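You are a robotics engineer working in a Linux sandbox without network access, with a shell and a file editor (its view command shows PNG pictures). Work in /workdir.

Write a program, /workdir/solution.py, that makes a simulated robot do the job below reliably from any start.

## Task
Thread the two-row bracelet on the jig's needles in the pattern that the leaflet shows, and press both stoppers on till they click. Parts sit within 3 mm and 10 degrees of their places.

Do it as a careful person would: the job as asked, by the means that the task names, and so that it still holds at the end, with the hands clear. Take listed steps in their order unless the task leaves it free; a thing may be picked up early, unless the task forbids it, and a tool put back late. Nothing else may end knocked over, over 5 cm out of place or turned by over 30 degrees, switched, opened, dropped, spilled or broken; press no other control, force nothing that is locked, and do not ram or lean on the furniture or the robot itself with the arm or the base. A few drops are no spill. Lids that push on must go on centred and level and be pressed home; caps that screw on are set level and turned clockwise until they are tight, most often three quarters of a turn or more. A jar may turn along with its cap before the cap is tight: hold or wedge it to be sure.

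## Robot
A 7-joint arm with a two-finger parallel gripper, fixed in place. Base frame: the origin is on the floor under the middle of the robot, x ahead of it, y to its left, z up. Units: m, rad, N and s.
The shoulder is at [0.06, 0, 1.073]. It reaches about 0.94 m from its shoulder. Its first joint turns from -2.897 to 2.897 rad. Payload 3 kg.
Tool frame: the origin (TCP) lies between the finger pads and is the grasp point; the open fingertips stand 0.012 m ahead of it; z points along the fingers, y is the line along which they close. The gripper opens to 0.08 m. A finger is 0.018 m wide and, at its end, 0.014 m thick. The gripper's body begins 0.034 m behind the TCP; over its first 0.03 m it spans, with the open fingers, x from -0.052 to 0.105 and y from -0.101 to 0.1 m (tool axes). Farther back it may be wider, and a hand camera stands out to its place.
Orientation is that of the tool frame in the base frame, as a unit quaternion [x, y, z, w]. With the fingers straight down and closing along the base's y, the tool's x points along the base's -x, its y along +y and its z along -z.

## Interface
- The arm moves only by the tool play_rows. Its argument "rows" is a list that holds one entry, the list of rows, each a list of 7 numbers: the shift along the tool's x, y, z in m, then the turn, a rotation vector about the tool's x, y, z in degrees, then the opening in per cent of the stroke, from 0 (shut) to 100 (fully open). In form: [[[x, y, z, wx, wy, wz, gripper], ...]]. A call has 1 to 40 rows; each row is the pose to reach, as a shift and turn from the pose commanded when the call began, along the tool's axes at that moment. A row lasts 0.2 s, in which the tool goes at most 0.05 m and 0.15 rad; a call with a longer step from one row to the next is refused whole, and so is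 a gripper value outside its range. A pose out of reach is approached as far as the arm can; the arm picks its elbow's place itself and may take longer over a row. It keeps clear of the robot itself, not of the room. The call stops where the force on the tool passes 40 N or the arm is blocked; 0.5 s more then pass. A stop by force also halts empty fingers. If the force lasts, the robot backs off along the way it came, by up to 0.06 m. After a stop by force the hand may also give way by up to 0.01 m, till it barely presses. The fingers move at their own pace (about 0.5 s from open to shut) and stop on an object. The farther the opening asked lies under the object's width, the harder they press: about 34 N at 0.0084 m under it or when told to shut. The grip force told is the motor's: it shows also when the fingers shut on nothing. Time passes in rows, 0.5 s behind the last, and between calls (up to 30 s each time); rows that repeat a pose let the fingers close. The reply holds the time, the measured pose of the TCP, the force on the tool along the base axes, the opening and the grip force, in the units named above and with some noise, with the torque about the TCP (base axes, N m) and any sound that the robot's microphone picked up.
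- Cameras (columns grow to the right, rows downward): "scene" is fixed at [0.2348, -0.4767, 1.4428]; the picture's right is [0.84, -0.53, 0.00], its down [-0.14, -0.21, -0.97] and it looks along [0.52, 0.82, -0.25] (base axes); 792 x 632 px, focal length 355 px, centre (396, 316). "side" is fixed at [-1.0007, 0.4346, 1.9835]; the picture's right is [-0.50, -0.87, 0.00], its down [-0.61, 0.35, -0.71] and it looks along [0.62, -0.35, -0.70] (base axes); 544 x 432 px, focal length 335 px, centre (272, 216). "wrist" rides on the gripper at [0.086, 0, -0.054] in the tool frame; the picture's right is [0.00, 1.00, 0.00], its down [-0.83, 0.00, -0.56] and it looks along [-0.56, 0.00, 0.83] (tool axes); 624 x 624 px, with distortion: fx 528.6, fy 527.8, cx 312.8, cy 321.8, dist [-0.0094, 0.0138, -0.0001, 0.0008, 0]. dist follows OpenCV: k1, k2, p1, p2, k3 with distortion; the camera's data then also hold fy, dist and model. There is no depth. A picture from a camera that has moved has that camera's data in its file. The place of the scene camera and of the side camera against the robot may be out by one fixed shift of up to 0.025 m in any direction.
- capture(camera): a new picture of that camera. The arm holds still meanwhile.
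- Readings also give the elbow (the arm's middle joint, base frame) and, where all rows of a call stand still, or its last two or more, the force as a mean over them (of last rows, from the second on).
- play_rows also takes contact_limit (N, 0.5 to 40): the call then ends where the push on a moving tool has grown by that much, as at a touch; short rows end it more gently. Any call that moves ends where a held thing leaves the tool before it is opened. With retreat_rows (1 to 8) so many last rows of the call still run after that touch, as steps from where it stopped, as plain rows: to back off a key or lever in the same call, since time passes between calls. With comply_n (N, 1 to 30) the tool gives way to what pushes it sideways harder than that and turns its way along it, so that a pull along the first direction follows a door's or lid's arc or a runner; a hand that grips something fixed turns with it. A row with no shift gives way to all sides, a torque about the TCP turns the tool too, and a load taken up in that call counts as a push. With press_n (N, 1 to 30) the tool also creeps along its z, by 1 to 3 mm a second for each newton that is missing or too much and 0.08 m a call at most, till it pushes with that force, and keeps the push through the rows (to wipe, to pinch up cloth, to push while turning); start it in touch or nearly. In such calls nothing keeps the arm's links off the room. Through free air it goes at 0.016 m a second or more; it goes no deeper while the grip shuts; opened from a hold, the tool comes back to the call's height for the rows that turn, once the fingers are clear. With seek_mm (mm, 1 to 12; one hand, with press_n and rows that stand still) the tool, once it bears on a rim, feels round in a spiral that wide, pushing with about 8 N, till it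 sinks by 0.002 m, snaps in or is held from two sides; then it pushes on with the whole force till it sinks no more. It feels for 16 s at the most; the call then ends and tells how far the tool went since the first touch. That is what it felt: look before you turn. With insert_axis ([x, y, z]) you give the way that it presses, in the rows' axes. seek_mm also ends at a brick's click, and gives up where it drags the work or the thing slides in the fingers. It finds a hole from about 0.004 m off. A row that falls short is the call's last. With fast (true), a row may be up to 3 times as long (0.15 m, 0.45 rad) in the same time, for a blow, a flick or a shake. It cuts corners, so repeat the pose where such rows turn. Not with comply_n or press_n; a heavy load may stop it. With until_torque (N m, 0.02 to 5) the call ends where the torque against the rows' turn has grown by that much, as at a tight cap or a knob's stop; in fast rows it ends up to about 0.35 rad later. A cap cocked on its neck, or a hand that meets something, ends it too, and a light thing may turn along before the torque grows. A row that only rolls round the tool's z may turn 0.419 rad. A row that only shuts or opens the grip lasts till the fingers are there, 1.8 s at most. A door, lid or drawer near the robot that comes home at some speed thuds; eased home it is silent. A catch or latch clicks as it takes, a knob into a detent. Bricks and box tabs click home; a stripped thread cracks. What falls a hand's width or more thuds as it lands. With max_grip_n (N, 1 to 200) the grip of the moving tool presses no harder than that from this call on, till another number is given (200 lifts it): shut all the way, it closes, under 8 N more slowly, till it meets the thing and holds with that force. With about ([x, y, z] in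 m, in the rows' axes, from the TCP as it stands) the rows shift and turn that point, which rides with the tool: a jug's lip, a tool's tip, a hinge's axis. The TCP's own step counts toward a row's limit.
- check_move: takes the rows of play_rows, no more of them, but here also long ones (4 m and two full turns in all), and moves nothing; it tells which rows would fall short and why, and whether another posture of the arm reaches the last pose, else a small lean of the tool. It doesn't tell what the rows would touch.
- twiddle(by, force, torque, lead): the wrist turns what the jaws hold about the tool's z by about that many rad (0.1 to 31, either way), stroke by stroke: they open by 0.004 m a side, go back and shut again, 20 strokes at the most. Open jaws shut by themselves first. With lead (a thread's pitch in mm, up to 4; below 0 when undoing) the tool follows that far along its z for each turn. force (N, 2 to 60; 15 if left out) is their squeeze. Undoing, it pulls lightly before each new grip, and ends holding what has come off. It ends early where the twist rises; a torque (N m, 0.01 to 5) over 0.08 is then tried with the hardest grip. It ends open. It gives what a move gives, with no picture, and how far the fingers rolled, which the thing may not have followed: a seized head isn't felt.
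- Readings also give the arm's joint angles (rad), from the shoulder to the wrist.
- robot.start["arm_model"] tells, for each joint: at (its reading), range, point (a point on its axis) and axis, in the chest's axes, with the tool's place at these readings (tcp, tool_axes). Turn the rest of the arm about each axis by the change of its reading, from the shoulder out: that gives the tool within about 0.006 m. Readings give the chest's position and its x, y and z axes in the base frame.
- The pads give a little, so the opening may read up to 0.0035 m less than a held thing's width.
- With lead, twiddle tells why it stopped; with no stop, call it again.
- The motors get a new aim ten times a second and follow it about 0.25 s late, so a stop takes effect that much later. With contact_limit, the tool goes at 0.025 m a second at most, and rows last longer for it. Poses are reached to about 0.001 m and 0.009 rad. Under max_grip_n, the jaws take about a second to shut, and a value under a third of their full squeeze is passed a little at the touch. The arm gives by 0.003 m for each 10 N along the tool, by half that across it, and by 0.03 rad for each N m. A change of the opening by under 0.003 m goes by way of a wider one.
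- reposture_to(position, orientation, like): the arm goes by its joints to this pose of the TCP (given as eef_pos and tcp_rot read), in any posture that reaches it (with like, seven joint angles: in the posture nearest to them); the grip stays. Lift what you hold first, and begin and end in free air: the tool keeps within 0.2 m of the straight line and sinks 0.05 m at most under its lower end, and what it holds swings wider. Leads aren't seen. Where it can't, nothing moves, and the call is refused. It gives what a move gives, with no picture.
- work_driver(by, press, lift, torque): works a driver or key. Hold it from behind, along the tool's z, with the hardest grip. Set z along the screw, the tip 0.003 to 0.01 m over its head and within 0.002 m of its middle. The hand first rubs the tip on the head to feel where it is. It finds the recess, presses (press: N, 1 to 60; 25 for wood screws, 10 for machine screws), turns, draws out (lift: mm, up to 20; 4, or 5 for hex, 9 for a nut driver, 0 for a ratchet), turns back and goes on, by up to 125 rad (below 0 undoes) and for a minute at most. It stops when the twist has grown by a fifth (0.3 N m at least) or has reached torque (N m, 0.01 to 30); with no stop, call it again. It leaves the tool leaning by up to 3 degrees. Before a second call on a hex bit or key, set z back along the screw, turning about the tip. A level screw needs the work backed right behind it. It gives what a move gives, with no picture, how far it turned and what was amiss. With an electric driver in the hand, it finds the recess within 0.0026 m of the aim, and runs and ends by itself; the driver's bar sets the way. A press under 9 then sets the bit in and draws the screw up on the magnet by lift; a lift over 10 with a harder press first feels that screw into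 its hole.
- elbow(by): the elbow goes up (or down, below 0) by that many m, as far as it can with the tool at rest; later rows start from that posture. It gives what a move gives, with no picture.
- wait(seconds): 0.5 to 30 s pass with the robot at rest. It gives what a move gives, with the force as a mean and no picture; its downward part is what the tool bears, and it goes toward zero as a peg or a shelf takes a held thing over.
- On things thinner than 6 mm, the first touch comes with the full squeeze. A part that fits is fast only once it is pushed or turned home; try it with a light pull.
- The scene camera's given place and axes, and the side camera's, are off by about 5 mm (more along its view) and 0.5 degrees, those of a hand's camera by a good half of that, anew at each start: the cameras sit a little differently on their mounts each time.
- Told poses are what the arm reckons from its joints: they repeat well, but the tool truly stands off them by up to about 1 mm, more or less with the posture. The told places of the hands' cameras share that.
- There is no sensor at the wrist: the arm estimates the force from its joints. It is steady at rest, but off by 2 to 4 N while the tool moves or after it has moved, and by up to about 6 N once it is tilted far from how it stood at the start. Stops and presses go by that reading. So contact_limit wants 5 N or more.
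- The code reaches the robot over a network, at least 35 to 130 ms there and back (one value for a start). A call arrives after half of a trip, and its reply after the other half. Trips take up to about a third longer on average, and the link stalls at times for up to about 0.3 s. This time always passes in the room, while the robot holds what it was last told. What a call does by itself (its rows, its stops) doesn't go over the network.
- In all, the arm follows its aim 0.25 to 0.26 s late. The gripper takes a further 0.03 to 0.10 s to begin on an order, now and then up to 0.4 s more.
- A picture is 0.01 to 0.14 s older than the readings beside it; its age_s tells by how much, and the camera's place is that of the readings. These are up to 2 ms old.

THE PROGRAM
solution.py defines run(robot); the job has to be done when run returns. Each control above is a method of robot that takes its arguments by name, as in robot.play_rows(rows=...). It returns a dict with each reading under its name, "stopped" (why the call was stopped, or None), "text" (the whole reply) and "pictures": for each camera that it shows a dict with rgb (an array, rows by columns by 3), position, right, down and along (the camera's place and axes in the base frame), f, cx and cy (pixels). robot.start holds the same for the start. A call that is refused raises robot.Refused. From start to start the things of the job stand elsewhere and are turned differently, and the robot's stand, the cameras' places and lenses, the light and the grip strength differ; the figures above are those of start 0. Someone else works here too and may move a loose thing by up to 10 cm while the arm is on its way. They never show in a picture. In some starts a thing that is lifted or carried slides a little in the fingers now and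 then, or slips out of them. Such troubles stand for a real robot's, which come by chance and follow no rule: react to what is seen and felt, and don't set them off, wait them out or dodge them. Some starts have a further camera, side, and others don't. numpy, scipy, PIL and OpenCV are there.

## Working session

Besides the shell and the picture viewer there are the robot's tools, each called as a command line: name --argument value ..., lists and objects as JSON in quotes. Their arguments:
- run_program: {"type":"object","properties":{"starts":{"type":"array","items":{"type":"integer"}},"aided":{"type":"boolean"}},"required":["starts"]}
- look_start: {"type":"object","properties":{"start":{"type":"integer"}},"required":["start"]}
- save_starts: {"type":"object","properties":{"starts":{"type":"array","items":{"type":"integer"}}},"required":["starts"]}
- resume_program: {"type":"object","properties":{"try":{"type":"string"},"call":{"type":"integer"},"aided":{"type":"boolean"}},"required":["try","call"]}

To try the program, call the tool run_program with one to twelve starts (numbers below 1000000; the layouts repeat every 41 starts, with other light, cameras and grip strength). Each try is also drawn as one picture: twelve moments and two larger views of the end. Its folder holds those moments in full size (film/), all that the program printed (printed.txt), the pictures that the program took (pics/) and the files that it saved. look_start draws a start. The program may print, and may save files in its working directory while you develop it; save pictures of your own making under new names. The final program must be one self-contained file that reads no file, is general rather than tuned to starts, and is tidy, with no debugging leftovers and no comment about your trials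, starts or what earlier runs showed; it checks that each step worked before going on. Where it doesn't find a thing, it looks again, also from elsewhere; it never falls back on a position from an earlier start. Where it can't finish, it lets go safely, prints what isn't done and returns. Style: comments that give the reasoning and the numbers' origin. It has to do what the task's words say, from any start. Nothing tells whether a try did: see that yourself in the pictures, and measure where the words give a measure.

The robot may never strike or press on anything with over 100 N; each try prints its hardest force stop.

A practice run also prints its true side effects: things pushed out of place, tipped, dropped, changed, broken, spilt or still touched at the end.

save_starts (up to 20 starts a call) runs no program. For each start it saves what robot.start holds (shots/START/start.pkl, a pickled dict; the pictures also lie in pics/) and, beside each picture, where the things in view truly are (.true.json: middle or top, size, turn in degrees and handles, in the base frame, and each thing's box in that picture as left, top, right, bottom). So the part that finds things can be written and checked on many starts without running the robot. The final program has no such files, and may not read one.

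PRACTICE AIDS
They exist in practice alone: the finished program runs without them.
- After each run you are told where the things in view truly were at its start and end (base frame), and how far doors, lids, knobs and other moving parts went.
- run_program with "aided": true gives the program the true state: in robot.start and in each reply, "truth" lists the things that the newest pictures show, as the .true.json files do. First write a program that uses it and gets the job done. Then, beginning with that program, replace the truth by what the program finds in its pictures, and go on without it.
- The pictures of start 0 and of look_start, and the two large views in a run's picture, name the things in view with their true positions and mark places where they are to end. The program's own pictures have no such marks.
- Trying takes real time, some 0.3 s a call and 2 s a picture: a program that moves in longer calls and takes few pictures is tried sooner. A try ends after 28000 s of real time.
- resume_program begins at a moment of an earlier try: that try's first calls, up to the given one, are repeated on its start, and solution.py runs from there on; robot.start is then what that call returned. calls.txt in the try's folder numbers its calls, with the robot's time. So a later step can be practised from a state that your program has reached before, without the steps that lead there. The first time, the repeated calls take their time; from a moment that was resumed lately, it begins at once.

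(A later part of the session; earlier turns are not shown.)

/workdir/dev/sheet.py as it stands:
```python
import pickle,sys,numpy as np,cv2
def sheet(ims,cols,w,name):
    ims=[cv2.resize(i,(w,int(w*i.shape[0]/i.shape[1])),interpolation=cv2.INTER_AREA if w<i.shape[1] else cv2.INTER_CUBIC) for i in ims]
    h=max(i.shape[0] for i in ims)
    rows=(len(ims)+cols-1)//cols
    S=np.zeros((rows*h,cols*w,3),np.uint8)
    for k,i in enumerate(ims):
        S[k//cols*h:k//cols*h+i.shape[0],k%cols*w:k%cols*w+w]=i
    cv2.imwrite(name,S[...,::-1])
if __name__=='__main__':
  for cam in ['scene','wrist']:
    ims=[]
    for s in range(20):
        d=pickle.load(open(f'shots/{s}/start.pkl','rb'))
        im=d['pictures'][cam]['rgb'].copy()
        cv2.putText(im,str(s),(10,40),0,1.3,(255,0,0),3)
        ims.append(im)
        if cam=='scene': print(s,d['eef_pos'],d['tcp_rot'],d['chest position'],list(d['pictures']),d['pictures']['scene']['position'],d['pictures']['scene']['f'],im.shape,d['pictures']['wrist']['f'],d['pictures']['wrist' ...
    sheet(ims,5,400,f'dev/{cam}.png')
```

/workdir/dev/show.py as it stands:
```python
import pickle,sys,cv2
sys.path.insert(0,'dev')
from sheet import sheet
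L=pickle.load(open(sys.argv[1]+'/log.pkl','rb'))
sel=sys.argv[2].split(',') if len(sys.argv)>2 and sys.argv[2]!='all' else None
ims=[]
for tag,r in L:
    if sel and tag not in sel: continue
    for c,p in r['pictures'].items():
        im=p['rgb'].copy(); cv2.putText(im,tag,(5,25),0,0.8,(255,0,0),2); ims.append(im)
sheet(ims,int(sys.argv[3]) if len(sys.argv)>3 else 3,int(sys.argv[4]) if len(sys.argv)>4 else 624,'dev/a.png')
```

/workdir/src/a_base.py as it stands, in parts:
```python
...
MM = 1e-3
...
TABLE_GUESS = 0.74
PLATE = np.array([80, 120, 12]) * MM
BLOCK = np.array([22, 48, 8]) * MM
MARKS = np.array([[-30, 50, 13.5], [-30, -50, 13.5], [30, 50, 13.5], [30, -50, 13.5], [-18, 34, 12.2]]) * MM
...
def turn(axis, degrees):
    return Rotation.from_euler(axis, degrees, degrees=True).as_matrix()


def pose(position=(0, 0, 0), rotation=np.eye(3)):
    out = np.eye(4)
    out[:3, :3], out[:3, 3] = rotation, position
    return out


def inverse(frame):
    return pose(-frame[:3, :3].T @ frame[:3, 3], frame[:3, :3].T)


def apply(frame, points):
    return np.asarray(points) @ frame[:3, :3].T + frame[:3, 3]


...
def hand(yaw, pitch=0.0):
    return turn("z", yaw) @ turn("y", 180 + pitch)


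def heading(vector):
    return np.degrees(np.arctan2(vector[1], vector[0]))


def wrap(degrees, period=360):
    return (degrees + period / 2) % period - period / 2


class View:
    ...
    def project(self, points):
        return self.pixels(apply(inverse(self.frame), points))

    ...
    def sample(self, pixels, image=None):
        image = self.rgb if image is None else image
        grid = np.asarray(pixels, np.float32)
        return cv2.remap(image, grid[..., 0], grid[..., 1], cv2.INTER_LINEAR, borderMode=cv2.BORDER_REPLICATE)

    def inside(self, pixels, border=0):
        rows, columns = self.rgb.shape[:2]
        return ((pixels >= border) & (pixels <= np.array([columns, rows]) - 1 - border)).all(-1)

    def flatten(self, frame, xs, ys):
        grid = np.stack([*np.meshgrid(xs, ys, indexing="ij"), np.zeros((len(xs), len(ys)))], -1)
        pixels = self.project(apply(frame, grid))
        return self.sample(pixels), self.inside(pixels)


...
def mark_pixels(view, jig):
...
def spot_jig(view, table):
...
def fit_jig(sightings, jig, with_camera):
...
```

```bash
cd /workdir; sed -i 's/PLATE = np.array(\[80, 120, 12\])/PLATE = np.array([80, 120, 14])/; s/BLOCK = np.array(\[22, 48, 8\])/BLOCK = np.array([22, 48, 6])/; s/13\.5\]/15.4]/g; s/12\.2\]/14.3]/' src/a_base.py
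cat > src/b_arm.py <<'E'


class Arm:
    def __init__(self, robot):
        self.robot, self.reply = robot, robot.start
        self.fix = np.eye(4)
        self.aim = self.measured()
        self.mount = inverse(self.aim) @ View(robot.start["pictures"]["wrist"]).told
        self.jaw = STROKE

    def measured(self):
        return pose(self.reply["eef_pos"], Rotation.from_quat(self.reply["tcp_rot"]).as_matrix())

    def look(self, tag=""):
        got = self.robot.capture(camera="wrist")
        view = View(got["pictures"]["wrist"], self.fix)
        LOG.append((tag, {**self.reply, **got, "fix": self.fix, "aim": self.aim}))  # DEV
        return view

    def play(self, poses, **options):
        rows = []
        for target in poses:
            step = inverse(self.aim) @ target
            spin = Rotation.from_matrix(step[:3, :3]).as_rotvec(degrees=True)
            rows.append([*map(float, step[:3, 3]), *map(float, spin), float(100 * self.jaw / STROKE)])
        self.reply = self.robot.play_rows(rows=[rows], **options)
        self.aim = poses[-1]
        off = inverse(self.aim) @ self.measured()  # DEV
        print("  play", len(rows), self.aim[:3, 3].round(4), (off[:3, 3] * 1e3).round(1), Rotation.from_matrix(off[:3, :3]).as_rotvec(degrees=True).round(2), self.reply["ft_force"], self.reply["opening"], self.reply["clock"], self.reply["stopped"], self.reply.get("heard", ""), file=TRACE)  # DEV
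        if self.reply["stopped"] or np.linalg.norm(self.measured()[:3, 3] - self.aim[:3, 3]) > 2.5 * MM:
            self.aim = self.measured()
            return False
        return True

    def move(self, *targets, stride=0.04, **options):
        path, here = [], self.aim
        for target in targets:
            path += between(here, target, stride)
            here = target
        while path:
            turns = Rotation.from_matrix([self.aim[:3, :3].T @ p[:3, :3] for p in path[:40]]).magnitude()
            count = int(np.argmax(turns > 2.9)) if (turns > 2.9).any() else len(turns)
            if not self.play(path[:count], **options):
                return False
            path = path[count:]
        return True


def split_yaw(frame):
    quat = Rotation.from_matrix(frame[:3, :3] @ hand(0).T).as_quat()
    yaw = 2 * np.degrees(np.arctan2(quat[2], quat[3]))
    middle = heading(frame[:3, 3]) + 45
    yaw = middle + wrap(yaw - middle)
    return yaw, Rotation.from_matrix(hand(yaw).T @ frame[:3, :3]).as_rotvec()


def between(start, end, stride):
    (yaw0, lean0), (yaw1, lean1) = split_yaw(start), split_yaw(end)
    angle = np.hypot(np.radians(yaw1 - yaw0), np.linalg.norm(lean1 - lean0))
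    count = int(max(1, np.ceil(np.linalg.norm(end[:3, 3] - start[:3, 3]) / stride), np.ceil(angle / 0.125)))
    return [pose(start[:3, 3] + t * (end[:3, 3] - start[:3, 3]),
                 hand(yaw0 + t * (yaw1 - yaw0)) @ Rotation.from_rotvec(lean0 + t * (lean1 - lean0)).as_matrix())
            for t in np.arange(1, count + 1) / count]
E
cat > dev/devhead.py <<'E'
import pickle, sys
LOG = []
TRACE = open("trace.txt", "w", buffering=1)
np.set_printoptions(precision=4, suppress=True, linewidth=200)
STROKE = 0.08
E
cat > dev/exp1.py <<'E'

def sight(arm, point, rotation, distance, row=0.0):
    camera = rotation @ arm.mount[:3, :3]
    ray = camera @ np.array([0, row, 1.0]); ray /= np.linalg.norm(ray)
    return pose(point - distance * ray - rotation @ arm.mount[:3, 3], rotation)

def run(robot):
    arm = Arm(robot)
    jig = None
    for az in (0, 45, -45):
        now = heading(arm.aim[:3, 3])
        n = int(abs(az - now) // 25) + 1
        arm.move(*[pose(turn("z", a) @ [0.45, 0, 1.17], hand(a, 8)) for a in np.linspace(now, az, n + 1)[1:]])
        jig = spot_jig(arm.look(f"search{az}"), TABLE_GUESS)
        if jig is not None:
            break
    if jig is None:
        pickle.dump(LOG, open("log.pkl", "wb")); print("nojig"); return
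    J = heading(jig[:3, 0])
    arm.move(sight(arm, apply(jig, [0.27, 0, 0.13]), hand(J, -15), 0.48, -0.12)); arm.look("leaf")
    S = []
    for yaw, pitch, d in ((0, 25, 0.32), (0, -20, 0.30), (-60, 0, 0.28), (30, 0, 0.28), (90, -20, 0.30), (90, 25, 0.30), (150, 0, 0.28), (90, 0, 0.28)):
        T = sight(arm, apply(jig, [0, 0, 0.014]), hand(J + yaw, pitch), d, -0.2)
        T[2, 3] = max(T[2, 3], jig[2, 3] + 0.22)
        arm.move(T)
        v = arm.look(f"cal{yaw}_{pitch}"); S.append((v, mark_pixels(v, jig)))
    print([int((~np.isnan(m[:, 0])).sum()) for v, m in S])
    jig, arm.fix, miss = fit_jig(S, jig, True)
    print("jig", jig[:3, 3], heading(jig[:3, 0]), "fix", arm.fix[:3, 3] * 1e3, Rotation.from_matrix(arm.fix[:3, :3]).as_rotvec(degrees=True), miss)
    for y in (-0.36, -0.18, 0, 0.18, 0.36):
        arm.move(sight(arm, apply(jig, [-0.02, y, 0]), hand(J, 18), 0.38, -0.08)); arm.look(f"sur{y}")
    LOG[0][1]["jig"] = jig
    pickle.dump(LOG, open("log.pkl", "wb"))
E
cat src/a_base.py dev/devhead.py src/b_arm.py dev/exp1.py > solution.py
```

```text
(no output)
```

run_program --starts '[0,2,5,9]'

```text
start 0: the program ran to its end; ended at 39 s after 32 calls; force stops 0; side effects: none; picture: runs/007_start0/film.png
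truly, at the start (base frame, m): end bar middle [0.589, 0.428, 0.749], turned 36.0 degrees; teal barrel bead middle [0.111, 0.634, 0.747], turned -12.0 degrees; cream barrel bead middle [0.192, 0.573, 0.747], turned -25.0 degrees; spacer bar middle [0.436, 0.403, 0.744], turned -2.0 degrees; cream barrel bead middle [0.35, 0.439, 0.747], turned 113.0 degrees; orange barrel bead middle [0.3, 0.473, 0.747], turned 50.0 degrees; spacer bar middle [0.692, 0.423, 0.744], turned 126.0 degrees; orange barrel bead middle [0.121, 0.72, 0.751], turned 61.0 degrees; teal barrel bead middle [0.237, 0.485, 0.747], turned 159.0 degrees; orange barrel bead middle [0.255, 0.442, 0.747], turned -72.0 degrees; spacer bar middle [0.609, 0.358, 0.748], turned 60.0 degrees; orange barrel bead middle [0.124, 0.586, 0.747], turned 59.0 degrees; spacer bar middle [0.549, 0.149, 0.744], turned -131.0 degrees; teal barrel bead middle [0.368, 0.394, 0.747], turned 83.0 degrees; end bar middle [0.488, 0.238, 0.745], turned -87.0 degrees; bead stopper middle [0.592, 0.241, 0.751], turned -68.0 degrees
truly, at the end (base frame, m): end bar middle [0.589, 0.428, 0.749], turned 36.0 degrees; teal barrel bead middle [0.111, 0.634, 0.747], turned -12.0 degrees; cream barrel bead middle [0.192, 0.573, 0.747], turned -25.0 degrees; spacer bar middle [0.436, 0.403, 0.744], turned -2.0 degrees; cream barrel bead middle [0.35, 0.439, 0.747], turned 113.0 degrees; orange barrel bead middle [0.3, 0.473, 0.747], turned 50.0 degrees; spacer bar middle [0.692, 0.423, 0.744], turned 126.0 degrees; orange barrel bead middle [0.121, 0.72, 0.751], turned 61.0 degrees; teal barrel bead middle [0.237, 0.485, 0.747], turned 159.0 degrees; teal barrel bead middle [0.261, 0.775, 0.751], turned 16.0 degrees; orange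 barrel bead middle [0.255, 0.442, 0.747], turned -72.0 degrees; spacer bar middle [0.609, 0.358, 0.748], turned 60.0 degrees; orange barrel bead middle [0.124, 0.586, 0.747], turned 59.0 degrees; cream barrel bead middle [0.293, 0.839, 0.747], turned -49.0 degrees; spacer bar middle [0.549, 0.149, 0.744], turned -131.0 degrees; cream barrel bead middle [0.359, 0.785, 0.747], turned 26.0 degrees
[5, 5, 5, 5, 5, 5, 5, 5]
jig [0.4058 0.5054 0.74  ] 45.00624264096764 fix [ 2.0211 -2.4242  4.7705] [-0.2525 -0.2773  0.273 ] 0.3043504290515856

start 2: the program ran to its end; ended at 41 s after 32 calls; force stops 0; side effects: none; picture: runs/007_start2/film.png
truly, at the start (base frame, m): end bar middle [0.519, 0.338, 0.749], turned 5.0 degrees; teal barrel bead middle [0.257, 0.453, 0.747], turned -123.0 degrees; cream barrel bead middle [0.108, 0.473, 0.747], turned 88.0 degrees; spacer bar middle [0.301, 0.375, 0.744], turned 50.0 degrees; cream barrel bead middle [0.301, 0.643, 0.747], turned -51.0 degrees; orange barrel bead middle [-0.039, 0.641, 0.747], turned 176.0 degrees; spacer bar middle [0.312, 0.284, 0.744], turned -169.0 degrees; orange barrel bead middle [0.223, 0.541, 0.751], turned -96.0 degrees; teal barrel bead middle [0.023, 0.724, 0.747], turned -42.0 degrees; teal barrel bead middle [0.134, 0.834, 0.747], turned -147.0 degrees; orange barrel bead middle [0.023, 0.568, 0.747], turned 128.0 degrees; spacer bar middle [0.582, 0.311, 0.748], turned 117.0 degrees; orange barrel bead middle [0.217, 0.411, 0.747], turned -44.0 degrees; cream barrel bead middle [0.32, 0.581, 0.747], turned -87.0 degrees; spacer bar middle [0.662, 0.379, 0.744], turned 128.0 degrees; cream barrel bead middle [0.167, 0.716, 0.751], turned 55.0 degrees
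truly, at the end (base frame, m): end bar middle [0.519, 0.338, 0.749], turned 5.0 degrees; cream barrel bead middle [0.108, 0.473, 0.747], turned 88.0 degrees; spacer bar middle [0.301, 0.375, 0.744], turned 50.0 degrees; cream barrel bead middle [0.301, 0.643, 0.747], turned -51.0 degrees; orange barrel bead middle [-0.039, 0.641, 0.747], turned 176.0 degrees; spacer bar middle [0.312, 0.284, 0.744], turned -169.0 degrees; orange barrel bead middle [0.223, 0.541, 0.751], turned -96.0 degrees; teal barrel bead middle [0.023, 0.724, 0.747], turned -42.0 degrees; teal barrel bead middle [0.134, 0.834, 0.747], turned -147.0 degrees; orange barrel bead middle [0.023, 0.568, 0.747], turned 128.0 degrees; spacer bar middle [0.582, 0.311, 0.748], turned 117.0 degrees; cream barrel bead middle [0.32, 0.581, 0.747], turned -87.0 degrees; spacer bar middle [0.662, 0.379, 0.744], turned 128.0 degrees; cream barrel bead middle [0.167, 0.716, 0.751], turned 55.0 degrees; teal barrel bead middle [0.075, 0.714, 0.751], turned 77.0 degrees; end bar middle [0.597, 0.093, 0.745], turned 63.0 degrees
[5, 5, 5, 5, 5, 5, 5, 5]
jig [0.355  0.4553 0.7397] 44.4347243279268 fix [-3.1229 -2.4498  0.9312] [ 0.0022 -0.0852  0.287 ] 0.3963635510707348

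start 5: the program ran to its end; ended at 39 s after 32 calls; force stops 0; side effects: none; picture: runs/007_start5/film.png
truly, at the start (base frame, m): end bar middle [0.345, -0.043, 0.745], turned 118.0 degrees; teal barrel bead middle [0.599, 0.684, 0.747], turned -36.0 degrees; cream barrel bead middle [0.432, 0.327, 0.747], turned 147.0 degrees; spacer bar middle [0.389, 0.258, 0.744], turned -155.0 degrees; cream barrel bead middle [0.513, 0.354, 0.747], turned 77.0 degrees; orange barrel bead middle [0.346, 0.286, 0.747], turned -12.0 degrees; spacer bar middle [0.557, -0.148, 0.744], turned 4.0 degrees; orange barrel bead middle [0.655, 0.568, 0.747], turned 14.0 degrees; teal barrel bead middle [0.454, 0.369, 0.747], turned 111.0 degrees; teal barrel bead middle [0.343, 0.57, 0.747], turned -44.0 degrees; orange barrel bead middle [0.373, 0.364, 0.747], turned -140.0 degrees; spacer bar middle [0.339, 0.032, 0.744], turned -40.0 degrees; orange barrel bead middle [0.337, 0.474, 0.747], turned 66.0 degrees; cream barrel bead middle [0.359, 0.729, 0.747], turned 9.0 degrees; spacer bar middle [0.639, 0.053, 0.744], turned 144.0 degrees; cream barrel bead middle [0.64, 0.49, 0.747], turned 43.0 degrees
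truly, at the end (base frame, m): end bar middle [0.345, -0.043, 0.745], turned 118.0 degrees; teal barrel bead middle [0.599, 0.684, 0.747], turned -36.0 degrees; cream barrel bead middle [0.432, 0.327, 0.747], turned 147.0 degrees; spacer bar middle [0.389, 0.258, 0.744], turned -155.0 degrees; cream barrel bead middle [0.513, 0.354, 0.747], turned 77.0 degrees; orange barrel bead middle [0.346, 0.286, 0.747], turned -12.0 degrees; spacer bar middle [0.557, -0.148, 0.744], turned 4.0 degrees; orange barrel bead middle [0.655, 0.568, 0.747], turned 14.0 degrees; teal barrel bead middle [0.454, 0.369, 0.747], turned 111.0 degrees; teal barrel bead middle [0.343, 0.57, 0.747], turned -44.0 degrees; orange barrel bead middle [0.373, 0.364, 0.747], turned -140.0 degrees; spacer bar middle [0.339, 0.032, 0.744], turned -40.0 degrees; orange barrel bead middle [0.337, 0.474, 0.747], turned 66.0 degrees; cream barrel bead middle [0.359, 0.729, 0.747], turned 9.0 degrees; spacer bar middle [0.639, 0.053, 0.744], turned 144.0 degrees; cream barrel bead middle [0.64, 0.49, 0.747], turned 43.0 degrees
[5, 5, 5, 5, 5, 5, 5, 5]
jig [0.5042 0.2828 0.7391] 0.9329425894785965 fix [-2.2859 -3.5394 -0.6633] [-0.5553  0.3841 -0.5322] 0.5526913856849344

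start 9: the program ran to its end; ended at 35 s after 30 calls; force stops 0; side effects: none; picture: runs/007_start9/film.png
truly, at the start (base frame, m): end bar middle [0.26, -0.403, 0.749], turned 17.0 degrees; teal barrel bead middle [0.857, -0.022, 0.747], turned -153.0 degrees; cream barrel bead middle [0.523, 0.037, 0.747], turned -90.0 degrees; spacer bar middle [0.237, -0.262, 0.744], turned 134.0 degrees; cream barrel bead middle [0.3, -0.187, 0.747], turned 128.0 degrees; orange barrel bead middle [0.77, 0.055, 0.751], turned -165.0 degrees; spacer bar middle [0.36, -0.576, 0.744], turned 55.0 degrees; orange barrel bead middle [0.781, -0.085, 0.747], turned -67.0 degrees; teal barrel bead middle [0.827, 0.073, 0.747], turned 101.0 degrees; teal barrel bead middle [0.664, 0.083, 0.751], turned 70.0 degrees; orange barrel bead middle [0.507, -0.073, 0.747], turned -162.0 degrees; spacer bar middle [0.428, -0.485, 0.744], turned -119.0 degrees; orange barrel bead middle [0.569, -0.164, 0.747], turned 14.0 degrees; cream barrel bead middle [0.361, -0.124, 0.747], turned 132.0 degrees; spacer bar middle [0.404, -0.105, 0.744], turned 92.0 degrees; cream barrel bead middle [0.731, 0.085, 0.751], turned -45.0 degrees
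truly, at the end (base frame, m): end bar middle [0.26, -0.403, 0.749], turned 17.0 degrees; teal barrel bead middle [0.857, -0.022, 0.747], turned -153.0 degrees; cream barrel bead middle [0.523, 0.037, 0.747], turned -90.0 degrees; spacer bar middle [0.237, -0.262, 0.744], turned 134.0 degrees; cream barrel bead middle [0.3, -0.187, 0.747], turned 128.0 degrees; orange barrel bead middle [0.77, 0.055, 0.751], turned -165.0 degrees; spacer bar middle [0.36, -0.576, 0.744], turned 55.0 degrees; orange barrel bead middle [0.781, -0.085, 0.747], turned -67.0 degrees; teal barrel bead middle [0.827, 0.073, 0.747], turned 101.0 degrees; teal barrel bead middle [0.664, 0.083, 0.751], turned 70.0 degrees; orange barrel bead middle [0.507, -0.073, 0.747], turned -162.0 degrees; spacer bar middle [0.428, -0.485, 0.744], turned -119.0 degrees; orange barrel bead middle [0.569, -0.164, 0.747], turned 14.0 degrees; cream barrel bead middle [0.361, -0.124, 0.747], turned 132.0 degrees; spacer bar middle [0.404, -0.105, 0.744], turned 92.0 degrees; cream barrel bead middle [0.731, 0.085, 0.751], turned -45.0 degrees
[5, 5, 5, 5, 5, 5, 5, 5]
jig [ 0.5057 -0.2059  0.7397] -45.29343106999372 fix [ 2.2544 -0.0649  4.5882] [-0.2143 -0.143   0.1027] 0.37992693068479694
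```

```bash
cd /workdir; cat runs/007_start5/trace.txt; python3 dev/show.py runs/007_start5 all 5 390
```

```text
  play 2 [0.45 0.   1.17] [ 0.3 -0.3  0.2] [-0.11  0.02 -0.12] [1.3, -0.2, -0.7] 0.0799 1.2 None 
  play 10 [0.3182 0.3182 1.17  ] [ 0.2  0.3 -0.3] [-0.18  0.24 -0.02] [0.8, -0.9, -1.6] 0.0799 5.0 None 
  play 8 [0.55   0.2845 1.1946] [-0.5  0.6 -0.2] [0.14 0.05 0.02] [1.5, -0.9, -0.1] 0.0799 8.1 None 
  play 6 [0.5726 0.2846 0.9873] [ 0.4  0.9 -0.4] [ 0.01  0.18 -0.2 ] [2.3, -0.6, -2.3] 0.0799 10.0 None 
  play 7 [0.4011 0.2842 0.9597] [-0.  -0.3 -0.4] [-0.19 -0.04  0.07] [2.0, -1.1, -0.6] 0.0799 12.1 None 
  play 9 [0.4936 0.3037 0.9597] [0.5 0.4 0.4] [-0.06 -0.1   0.15] [1.0, -2.2, -0.7] 0.0799 14.7 None 
  play 13 [0.4861 0.2735 0.9597] [ 0.4  0.3 -0.2] [ 0.11  0.03 -0.23] [1.3, -0.6, -1.9] 0.0799 18.0 None 
  play 9 [0.5056 0.181  0.9597] [0.1 0.4 0.1] [ 0.18 -0.04 -0.05] [2.6, 1.1, -0.7] 0.0799 20.5 None 
  play 7 [0.5052 0.3516 0.9674] [0.1 0.1 0.2] [-0.05 -0.01  0.06] [0.5, -1.5, -0.2] 0.0799 23.0 None 
  play 10 [0.5243 0.2742 0.9597] [-0.5 -0.3  0.2] [ 0.02 -0.36 -0.3 ] [1.2, 0.2, -0.5] 0.0799 25.7 None 
  play 9 [0.5054 0.2628 0.9597] [-0.4 -0.1 -0.5] [0.24 0.08 0.31] [2.3, -0.7, -1.9] 0.0799 28.2 None 
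  play 13 [ 0.4795 -0.0779  1.0328] [0.1 0.3 0.3] [ 0.07 -0.05  0.16] [1.5, 0.3, -1.6] 0.0799 31.6 None 
  play 5 [0.4766 0.1021 1.0328] [ 0.2  0.6 -0. ] [-0.01  0.06 -0.08] [0.3, -1.7, -2.0] 0.0799 33.3 None 
  play 5 [0.4737 0.2821 1.0328] [ 0.1  0.4 -0.2] [-0.01  0.06 -0.08] [1.9, -0.8, -2.4] 0.0799 35.0 None 
  play 5 [0.4708 0.4621 1.0328] [-0.3  0.1 -0.1] [-0.03  0.06  0.03] [2.1, -0.7, -2.0] 0.0799 36.7 None 
  play 5 [0.4678 0.642  1.0328] [  0.3 -13.9   0.7] [-0.14  0.06  0.01] [1.0, -0.1, -1.3] 0.0799 38.6 None 
```

View /workdir/dev/a.png

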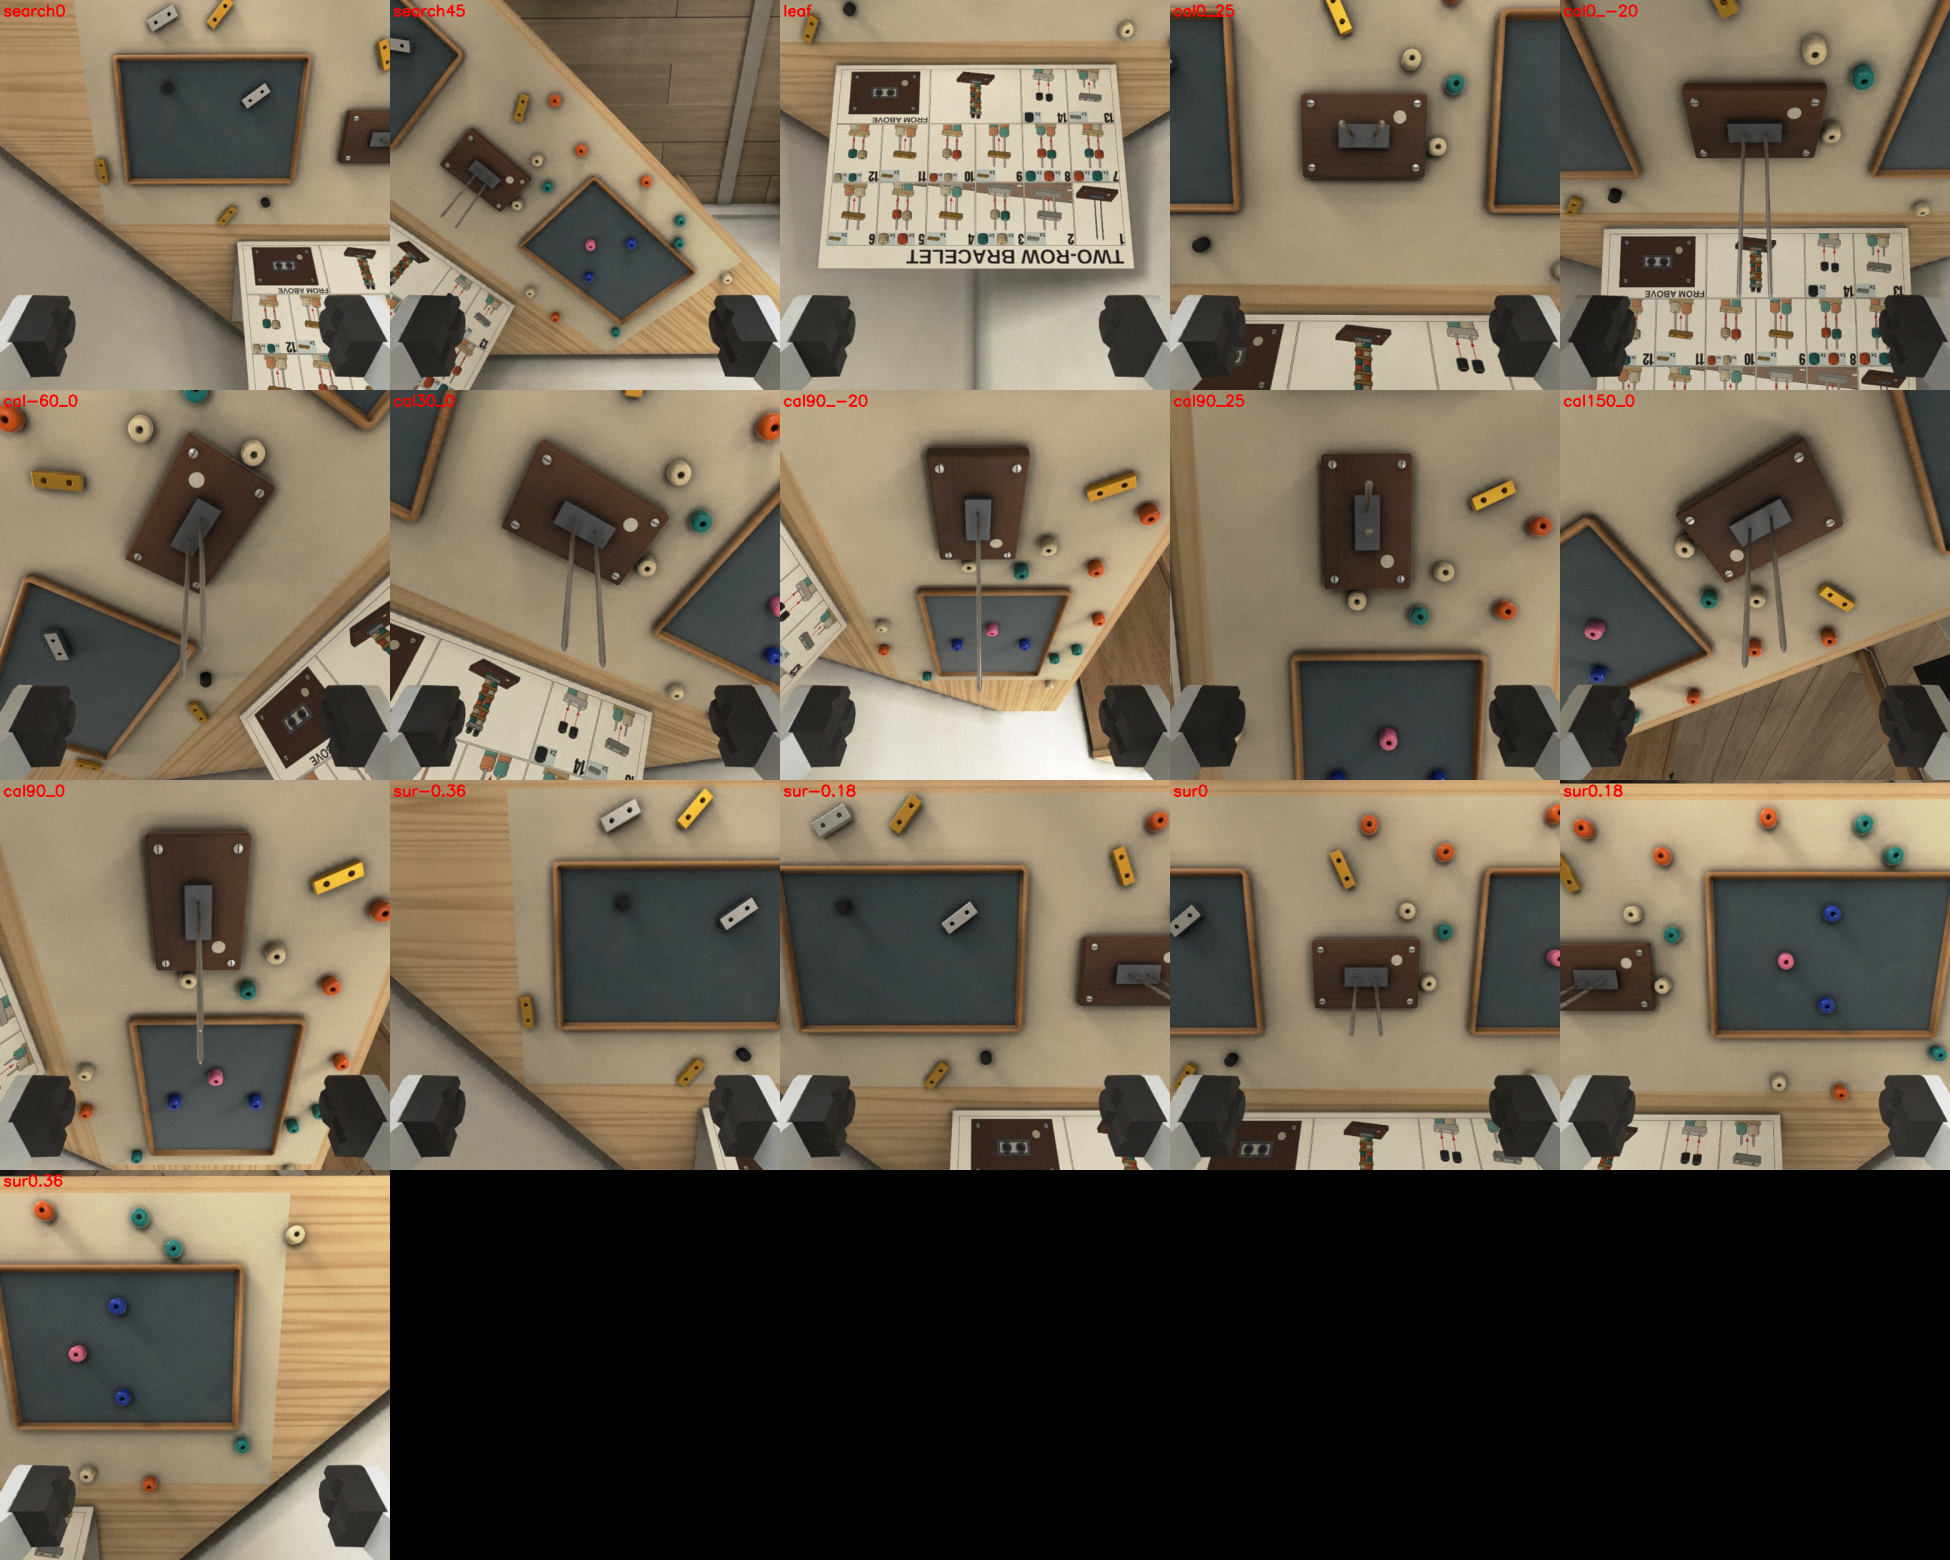

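```bash
cd /workdir; cat > dev/mos.py <<'E'
import sys,pickle,json; sys.path.insert(0,'src'); sys.path.insert(0,'dev')
from a_base import *
from sheet import sheet
np.set_printoptions(precision=2,suppress=True,linewidth=160)
def truth(s):
    T={}
    for c in ['scene','wrist','side']:
        for t in json.load(open(f'shots/{s}/pics/000_{c}.true.json'))['things']: T[tuple(t['centre'])]=t
    return list(T.values())
if __name__=='__main__':
  ims=[]
  for run in sys.argv[1:]:
    s=int(run.split('start')[1]);L=pickle.load(open(run+'/log.pkl','rb'));jig=L[0][1]['jig'];fix=L[-1][1]['fix']
    xs=np.arange(0.62,-0.25,-0.002);ys=np.arange(0.7,-0.7,-0.002)
    M=np.zeros((len(xs),len(ys),3),np.float32)
    for tag,r in L:
        if tag[:3] in('sea','lea','sur'):
            v=View(r['pictures']['wrist'],fix);f,ok=v.flatten(jig,xs,ys)
            g=np.stack([*np.meshgrid(xs,ys,indexing='ij'),0*f[...,0]],-1);px=v.project(apply(jig,g));ok&=(px[...,1]<455)|(abs(px[...,0]-312)<170)
            M[ok]=f[ok]
        if tag[:3]=='cal' and s==5:
            v=View(r['pictures']['wrist'],fix);print(tag,(v.project(apply(jig,MARKS))-mark_pixels(v,jig)).ravel())
    M=M.astype(np.uint8)
    for k in np.arange(-0.7,0.71,0.1):
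        cv2.line(M,(int((0.7-k)/0.002),0),(int((0.7-k)/0.002),999),(255,0,0) if abs(k)<.01 else (0,0,255),1)
        cv2.line(M,(0,int((0.62-k)/0.002)),(999,int((0.62-k)/0.002)),(255,0,0) if abs(k)<.01 else (0,0,255),1)
    for t in truth(s):
        p=apply(inverse(jig),t['centre']);cv2.circle(M,(int((0.7-p[1])/0.002),int((0.62-p[0])/0.002)),7,(0,255,0),1)
    ims.append(M)
  sheet(ims,2,900,'dev/a.png')
E
python3 dev/mos.py runs/007_start{0,2,5,9}
```

```text
cal0_25 [ 1.04  0.01  0.37  0.46  1.07  0.27  0.88  0.85  1.06 -0.16]
cal0_-20 [-1.42  0.47 -1.61  0.08 -1.37 -0.   -1.34 -0.43 -1.5  -0.08]
cal-60_0 [ 0.11  0.2  -0.13 -0.04 -0.06  0.02 -1.74 -0.51 -0.05  0.07]
cal30_0 [ 0.58 -0.15  0.51 -0.16  0.33 -0.7   0.32 -0.11  0.69 -0.17]
cal90_-20 [ 0.08  0.4  -0.06  0.78  0.07  0.11 -0.31  0.71  0.23  0.16]
cal90_25 [-0.33  0.13 -0.2  -0.03  0.01  0.24 -0.35  0.13  0.    0.21]
cal150_0 [-0.06 -0.21 -0.01 -0.03 -0.08 -0.01  0.19 -0.03  0.16 -0.07]
cal90_0 [-0.13 -0.34  0.16 -0.36 -0.05 -0.49 -0.17 -0.38  0.1  -0.29]
```

View /workdir/dev/a.png

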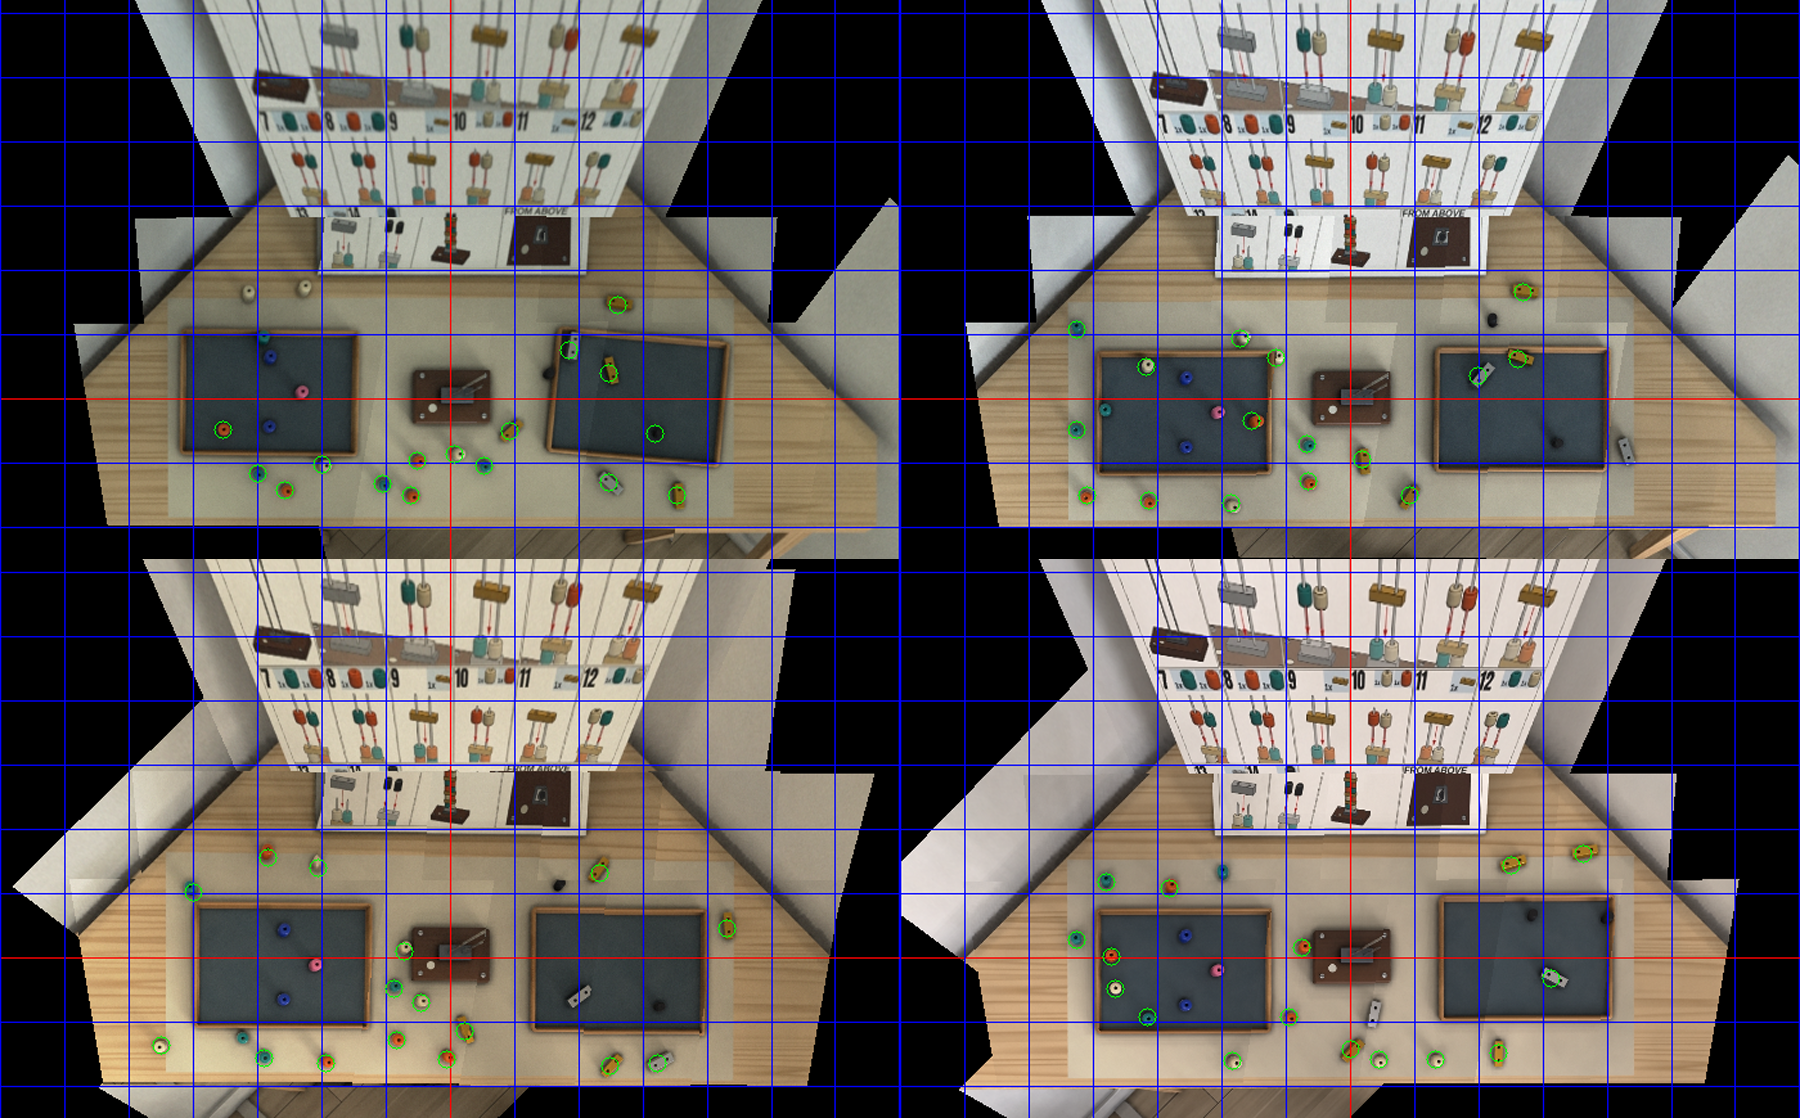

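```bash
cd /workdir; cat > dev/a.py <<'E'
import sys,pickle,json; sys.path.insert(0,'src'); sys.path.insert(0,'dev')
from a_base import *
from sheet import sheet
np.set_printoptions(precision=4,suppress=True,linewidth=160)
L=dict(pickle.load(open('runs/007_start2/log.pkl','rb')));jig=L['search0']['jig'];fix=L['sur0']['fix']
V={k:View(r['pictures']['wrist'],fix) for k,r in L.items()}
# rim profile: epipolar picture, colour along y at several heights from left and right
import itertools
rows=[]
for k in ['sur-0.18','sur0','sur0.18','sur0.36','cal90_0','cal90_-20']:
    v=V[k];ys=np.arange(0.105,0.150,0.00005);zs=np.arange(0.025,-0.002,-0.00005)
    g=np.stack([np.full((len(zs),len(ys)),0.02),*np.meshgrid(ys,zs)],-1)
    px=v.project(apply(jig,g));im=v.sample(px);im[~v.inside(px)]=0
    rows.append(im)
r=[np.clip((np.log((i[...,0]+5)/(i[...,2]+5))-0.45)*8+0.5,0,1) for i in rows]
im=(np.mean(r[1:],0)*255).astype(np.uint8)[...,None].repeat(3,2)
for z in (0,4,8,12,16,20): cv2.line(im,(0,int((25-z)*20)),(30,int((25-z)*20)),(255,0,0),1)
ims=[im]+[i.astype(np.uint8) for i in rows[1:]]
sheet(ims,3,600,'dev/a.png')
# leaflet plane by photo-consistency
from scipy.optimize import minimize
def plane(p): return jig@pose([p[0],0,0],turn('y',-p[1]))
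xs=np.arange(0.03,0.2,0.002);ys=np.arange(-0.12,0.12,0.002)
def cost(p):
    a,o=V['leaf'].flatten(plane(p),xs,ys);c=0
    for k in ['cal0_-20','search0','search45']:
        if k in V:
            b,o2=V[k].flatten(plane(p),xs,ys);m=o&o2
            if m.sum()>500:c-=np.corrcoef(a[m][:,1],b[m][:,1])[0,1]
    return c
best=min((cost([x,a]),x,a) for x in np.arange(0.15,0.21,0.004) for a in range(25,70,2));r=minimize(cost,best[1:],method='Nelder-Mead',options=dict(initial_simplex=np.array(best[1:])+[[0,0],[.003,0],[0,1]]));print(best,r.x,r.fun)
a,o=V['leaf'].flatten(plane(r.x),np.arange(0.42,-0.02,-0.0005),np.arange(0.25,-0.25,-0.0005));cv2.imwrite('dev/b.png',a[...,::-1])
E
python3 dev/a.py
```

```text
(np.float64(-1.5597916660567939), np.float64(0.18200000000000002), 59) [ 0.1829 59.4714] -1.5631728941560092[ WARN:0@2.158] global loadsave.cpp:1063 imwrite_ Unsupported depth image for selected encoder is fallbacked to CV_8U.
```

View /workdir/dev/a.png

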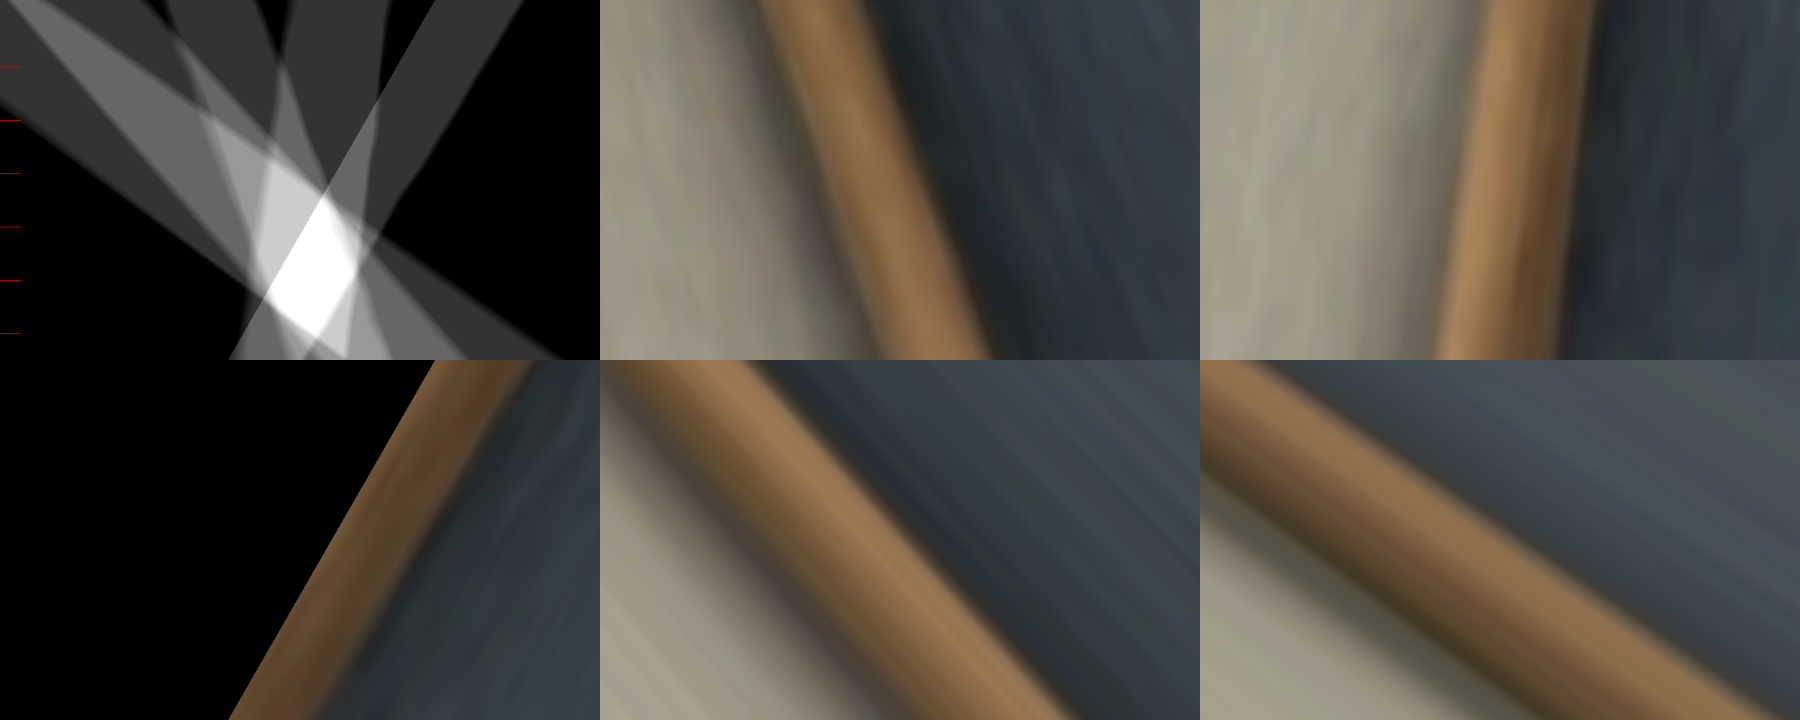

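View /workdir/dev/b.png

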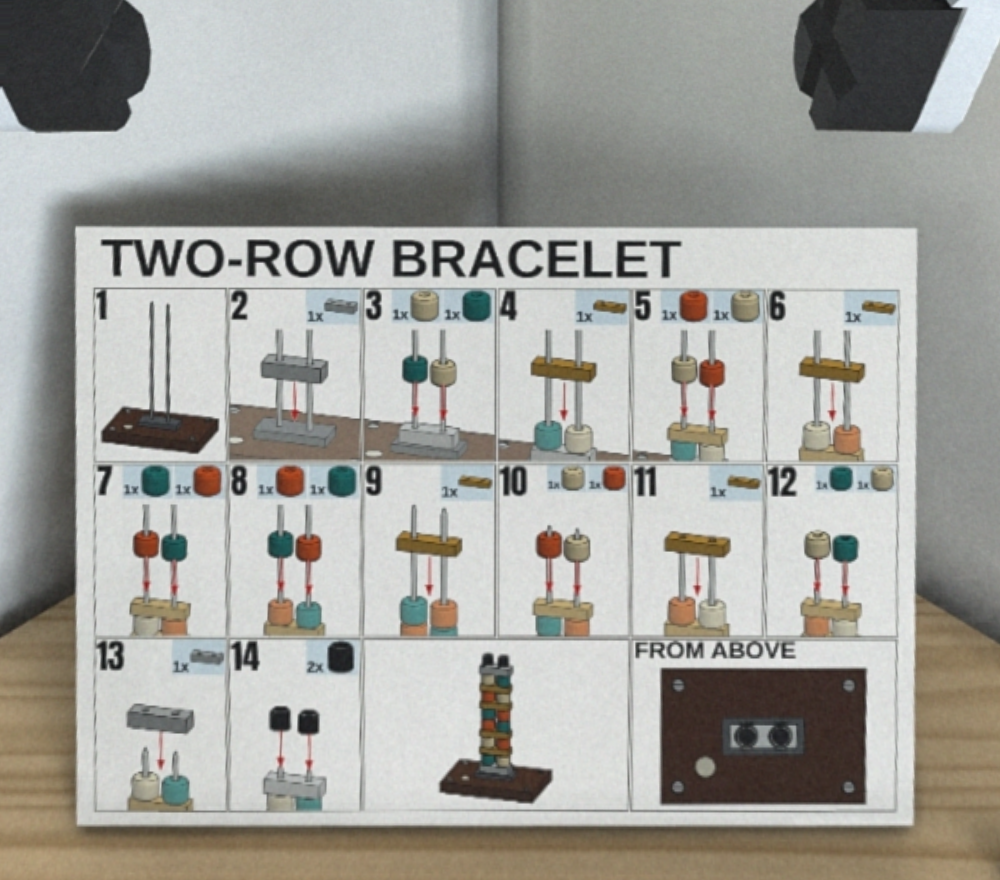

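```bash
cd /workdir; cat > dev/exp2.py <<'E'

def run(robot):
    arm = Arm(robot)
    jig = pose([0.4058, 0.5054, 0.74], turn("z", 45))
    r = robot.check_move(rows=[[[0,0,0.3,0,0,0,100],[-0.6,0,0.3,0,0,0,100],[0.2,0,0.4,0,0,170,100]]]); print(r)
    def pick(x, y, zf, yaw, w, tag):
        arm.jaw = w + 0.012
        arm.move(pose([*arm.aim[:2,3], 0.97], arm.aim[:3,:3]), pose([x, y, 0.97], hand(yaw)), pose([x, y, zf + 0.06], hand(yaw))); arm.look(tag + "pre")
        arm.move(pose([x, y, zf + 0.025], hand(yaw))); arm.look(tag + "low")
        arm.move(pose([x, y, zf + 0.014], hand(yaw)))
        arm.jaw = 0; arm.play([arm.aim] * 2); arm.look(tag + "shut")
        arm.move(pose([x, y, 0.97], hand(yaw)))
    pick(0.592, 0.241, 0.744, 60, 0.014, "S")
    T = lambda z, y=0.01: pose(apply(jig, [0, y, z - 0.74]), hand(135))
    arm.move(T(0.97), T(0.94)); arm.look("Sabove")
    arm.move(T(0.926))
    for z in np.arange(0.924, 0.908, -0.001):
        arm.play([T(z)]); print(round(z,4), arm.reply["eef_pos"][2], arm.reply["ft_force"], arm.reply["opening"], arm.reply.get("heard"), arm.reply["stopped"])
        if arm.reply["ft_force"][2] > 30: break
    arm.look("Sin")
    arm.jaw = 0.03; arm.play([arm.aim] * 2); arm.look("Srel")
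    pick(0.549, 0.149, 0.740, 49, 0.012, "G")
    arm.move(pose([0.549, 0.149, 0.7545], hand(49))); arm.jaw = 0.03; arm.play([arm.aim] * 2)
    pick(0.300, 0.473, 0.740, 45, 0.018, "O"); arm.look("Oup")
    arm.move(pose([0.3, 0.473, 0.7545], hand(45))); arm.jaw = 0.03; arm.play([arm.aim] * 2)
    arm.move(pose([0.3, 0.473, 0.97], hand(45)))
    arm.move(pose(apply(jig, [-0.03, 0, 0.21]), hand(45))); arm.look("front")
    pickle.dump(LOG, open("log.pkl", "wb"))
E
cat src/a_base.py dev/devhead.py src/b_arm.py dev/exp2.py > solution.py
```

```text
(no output)
```

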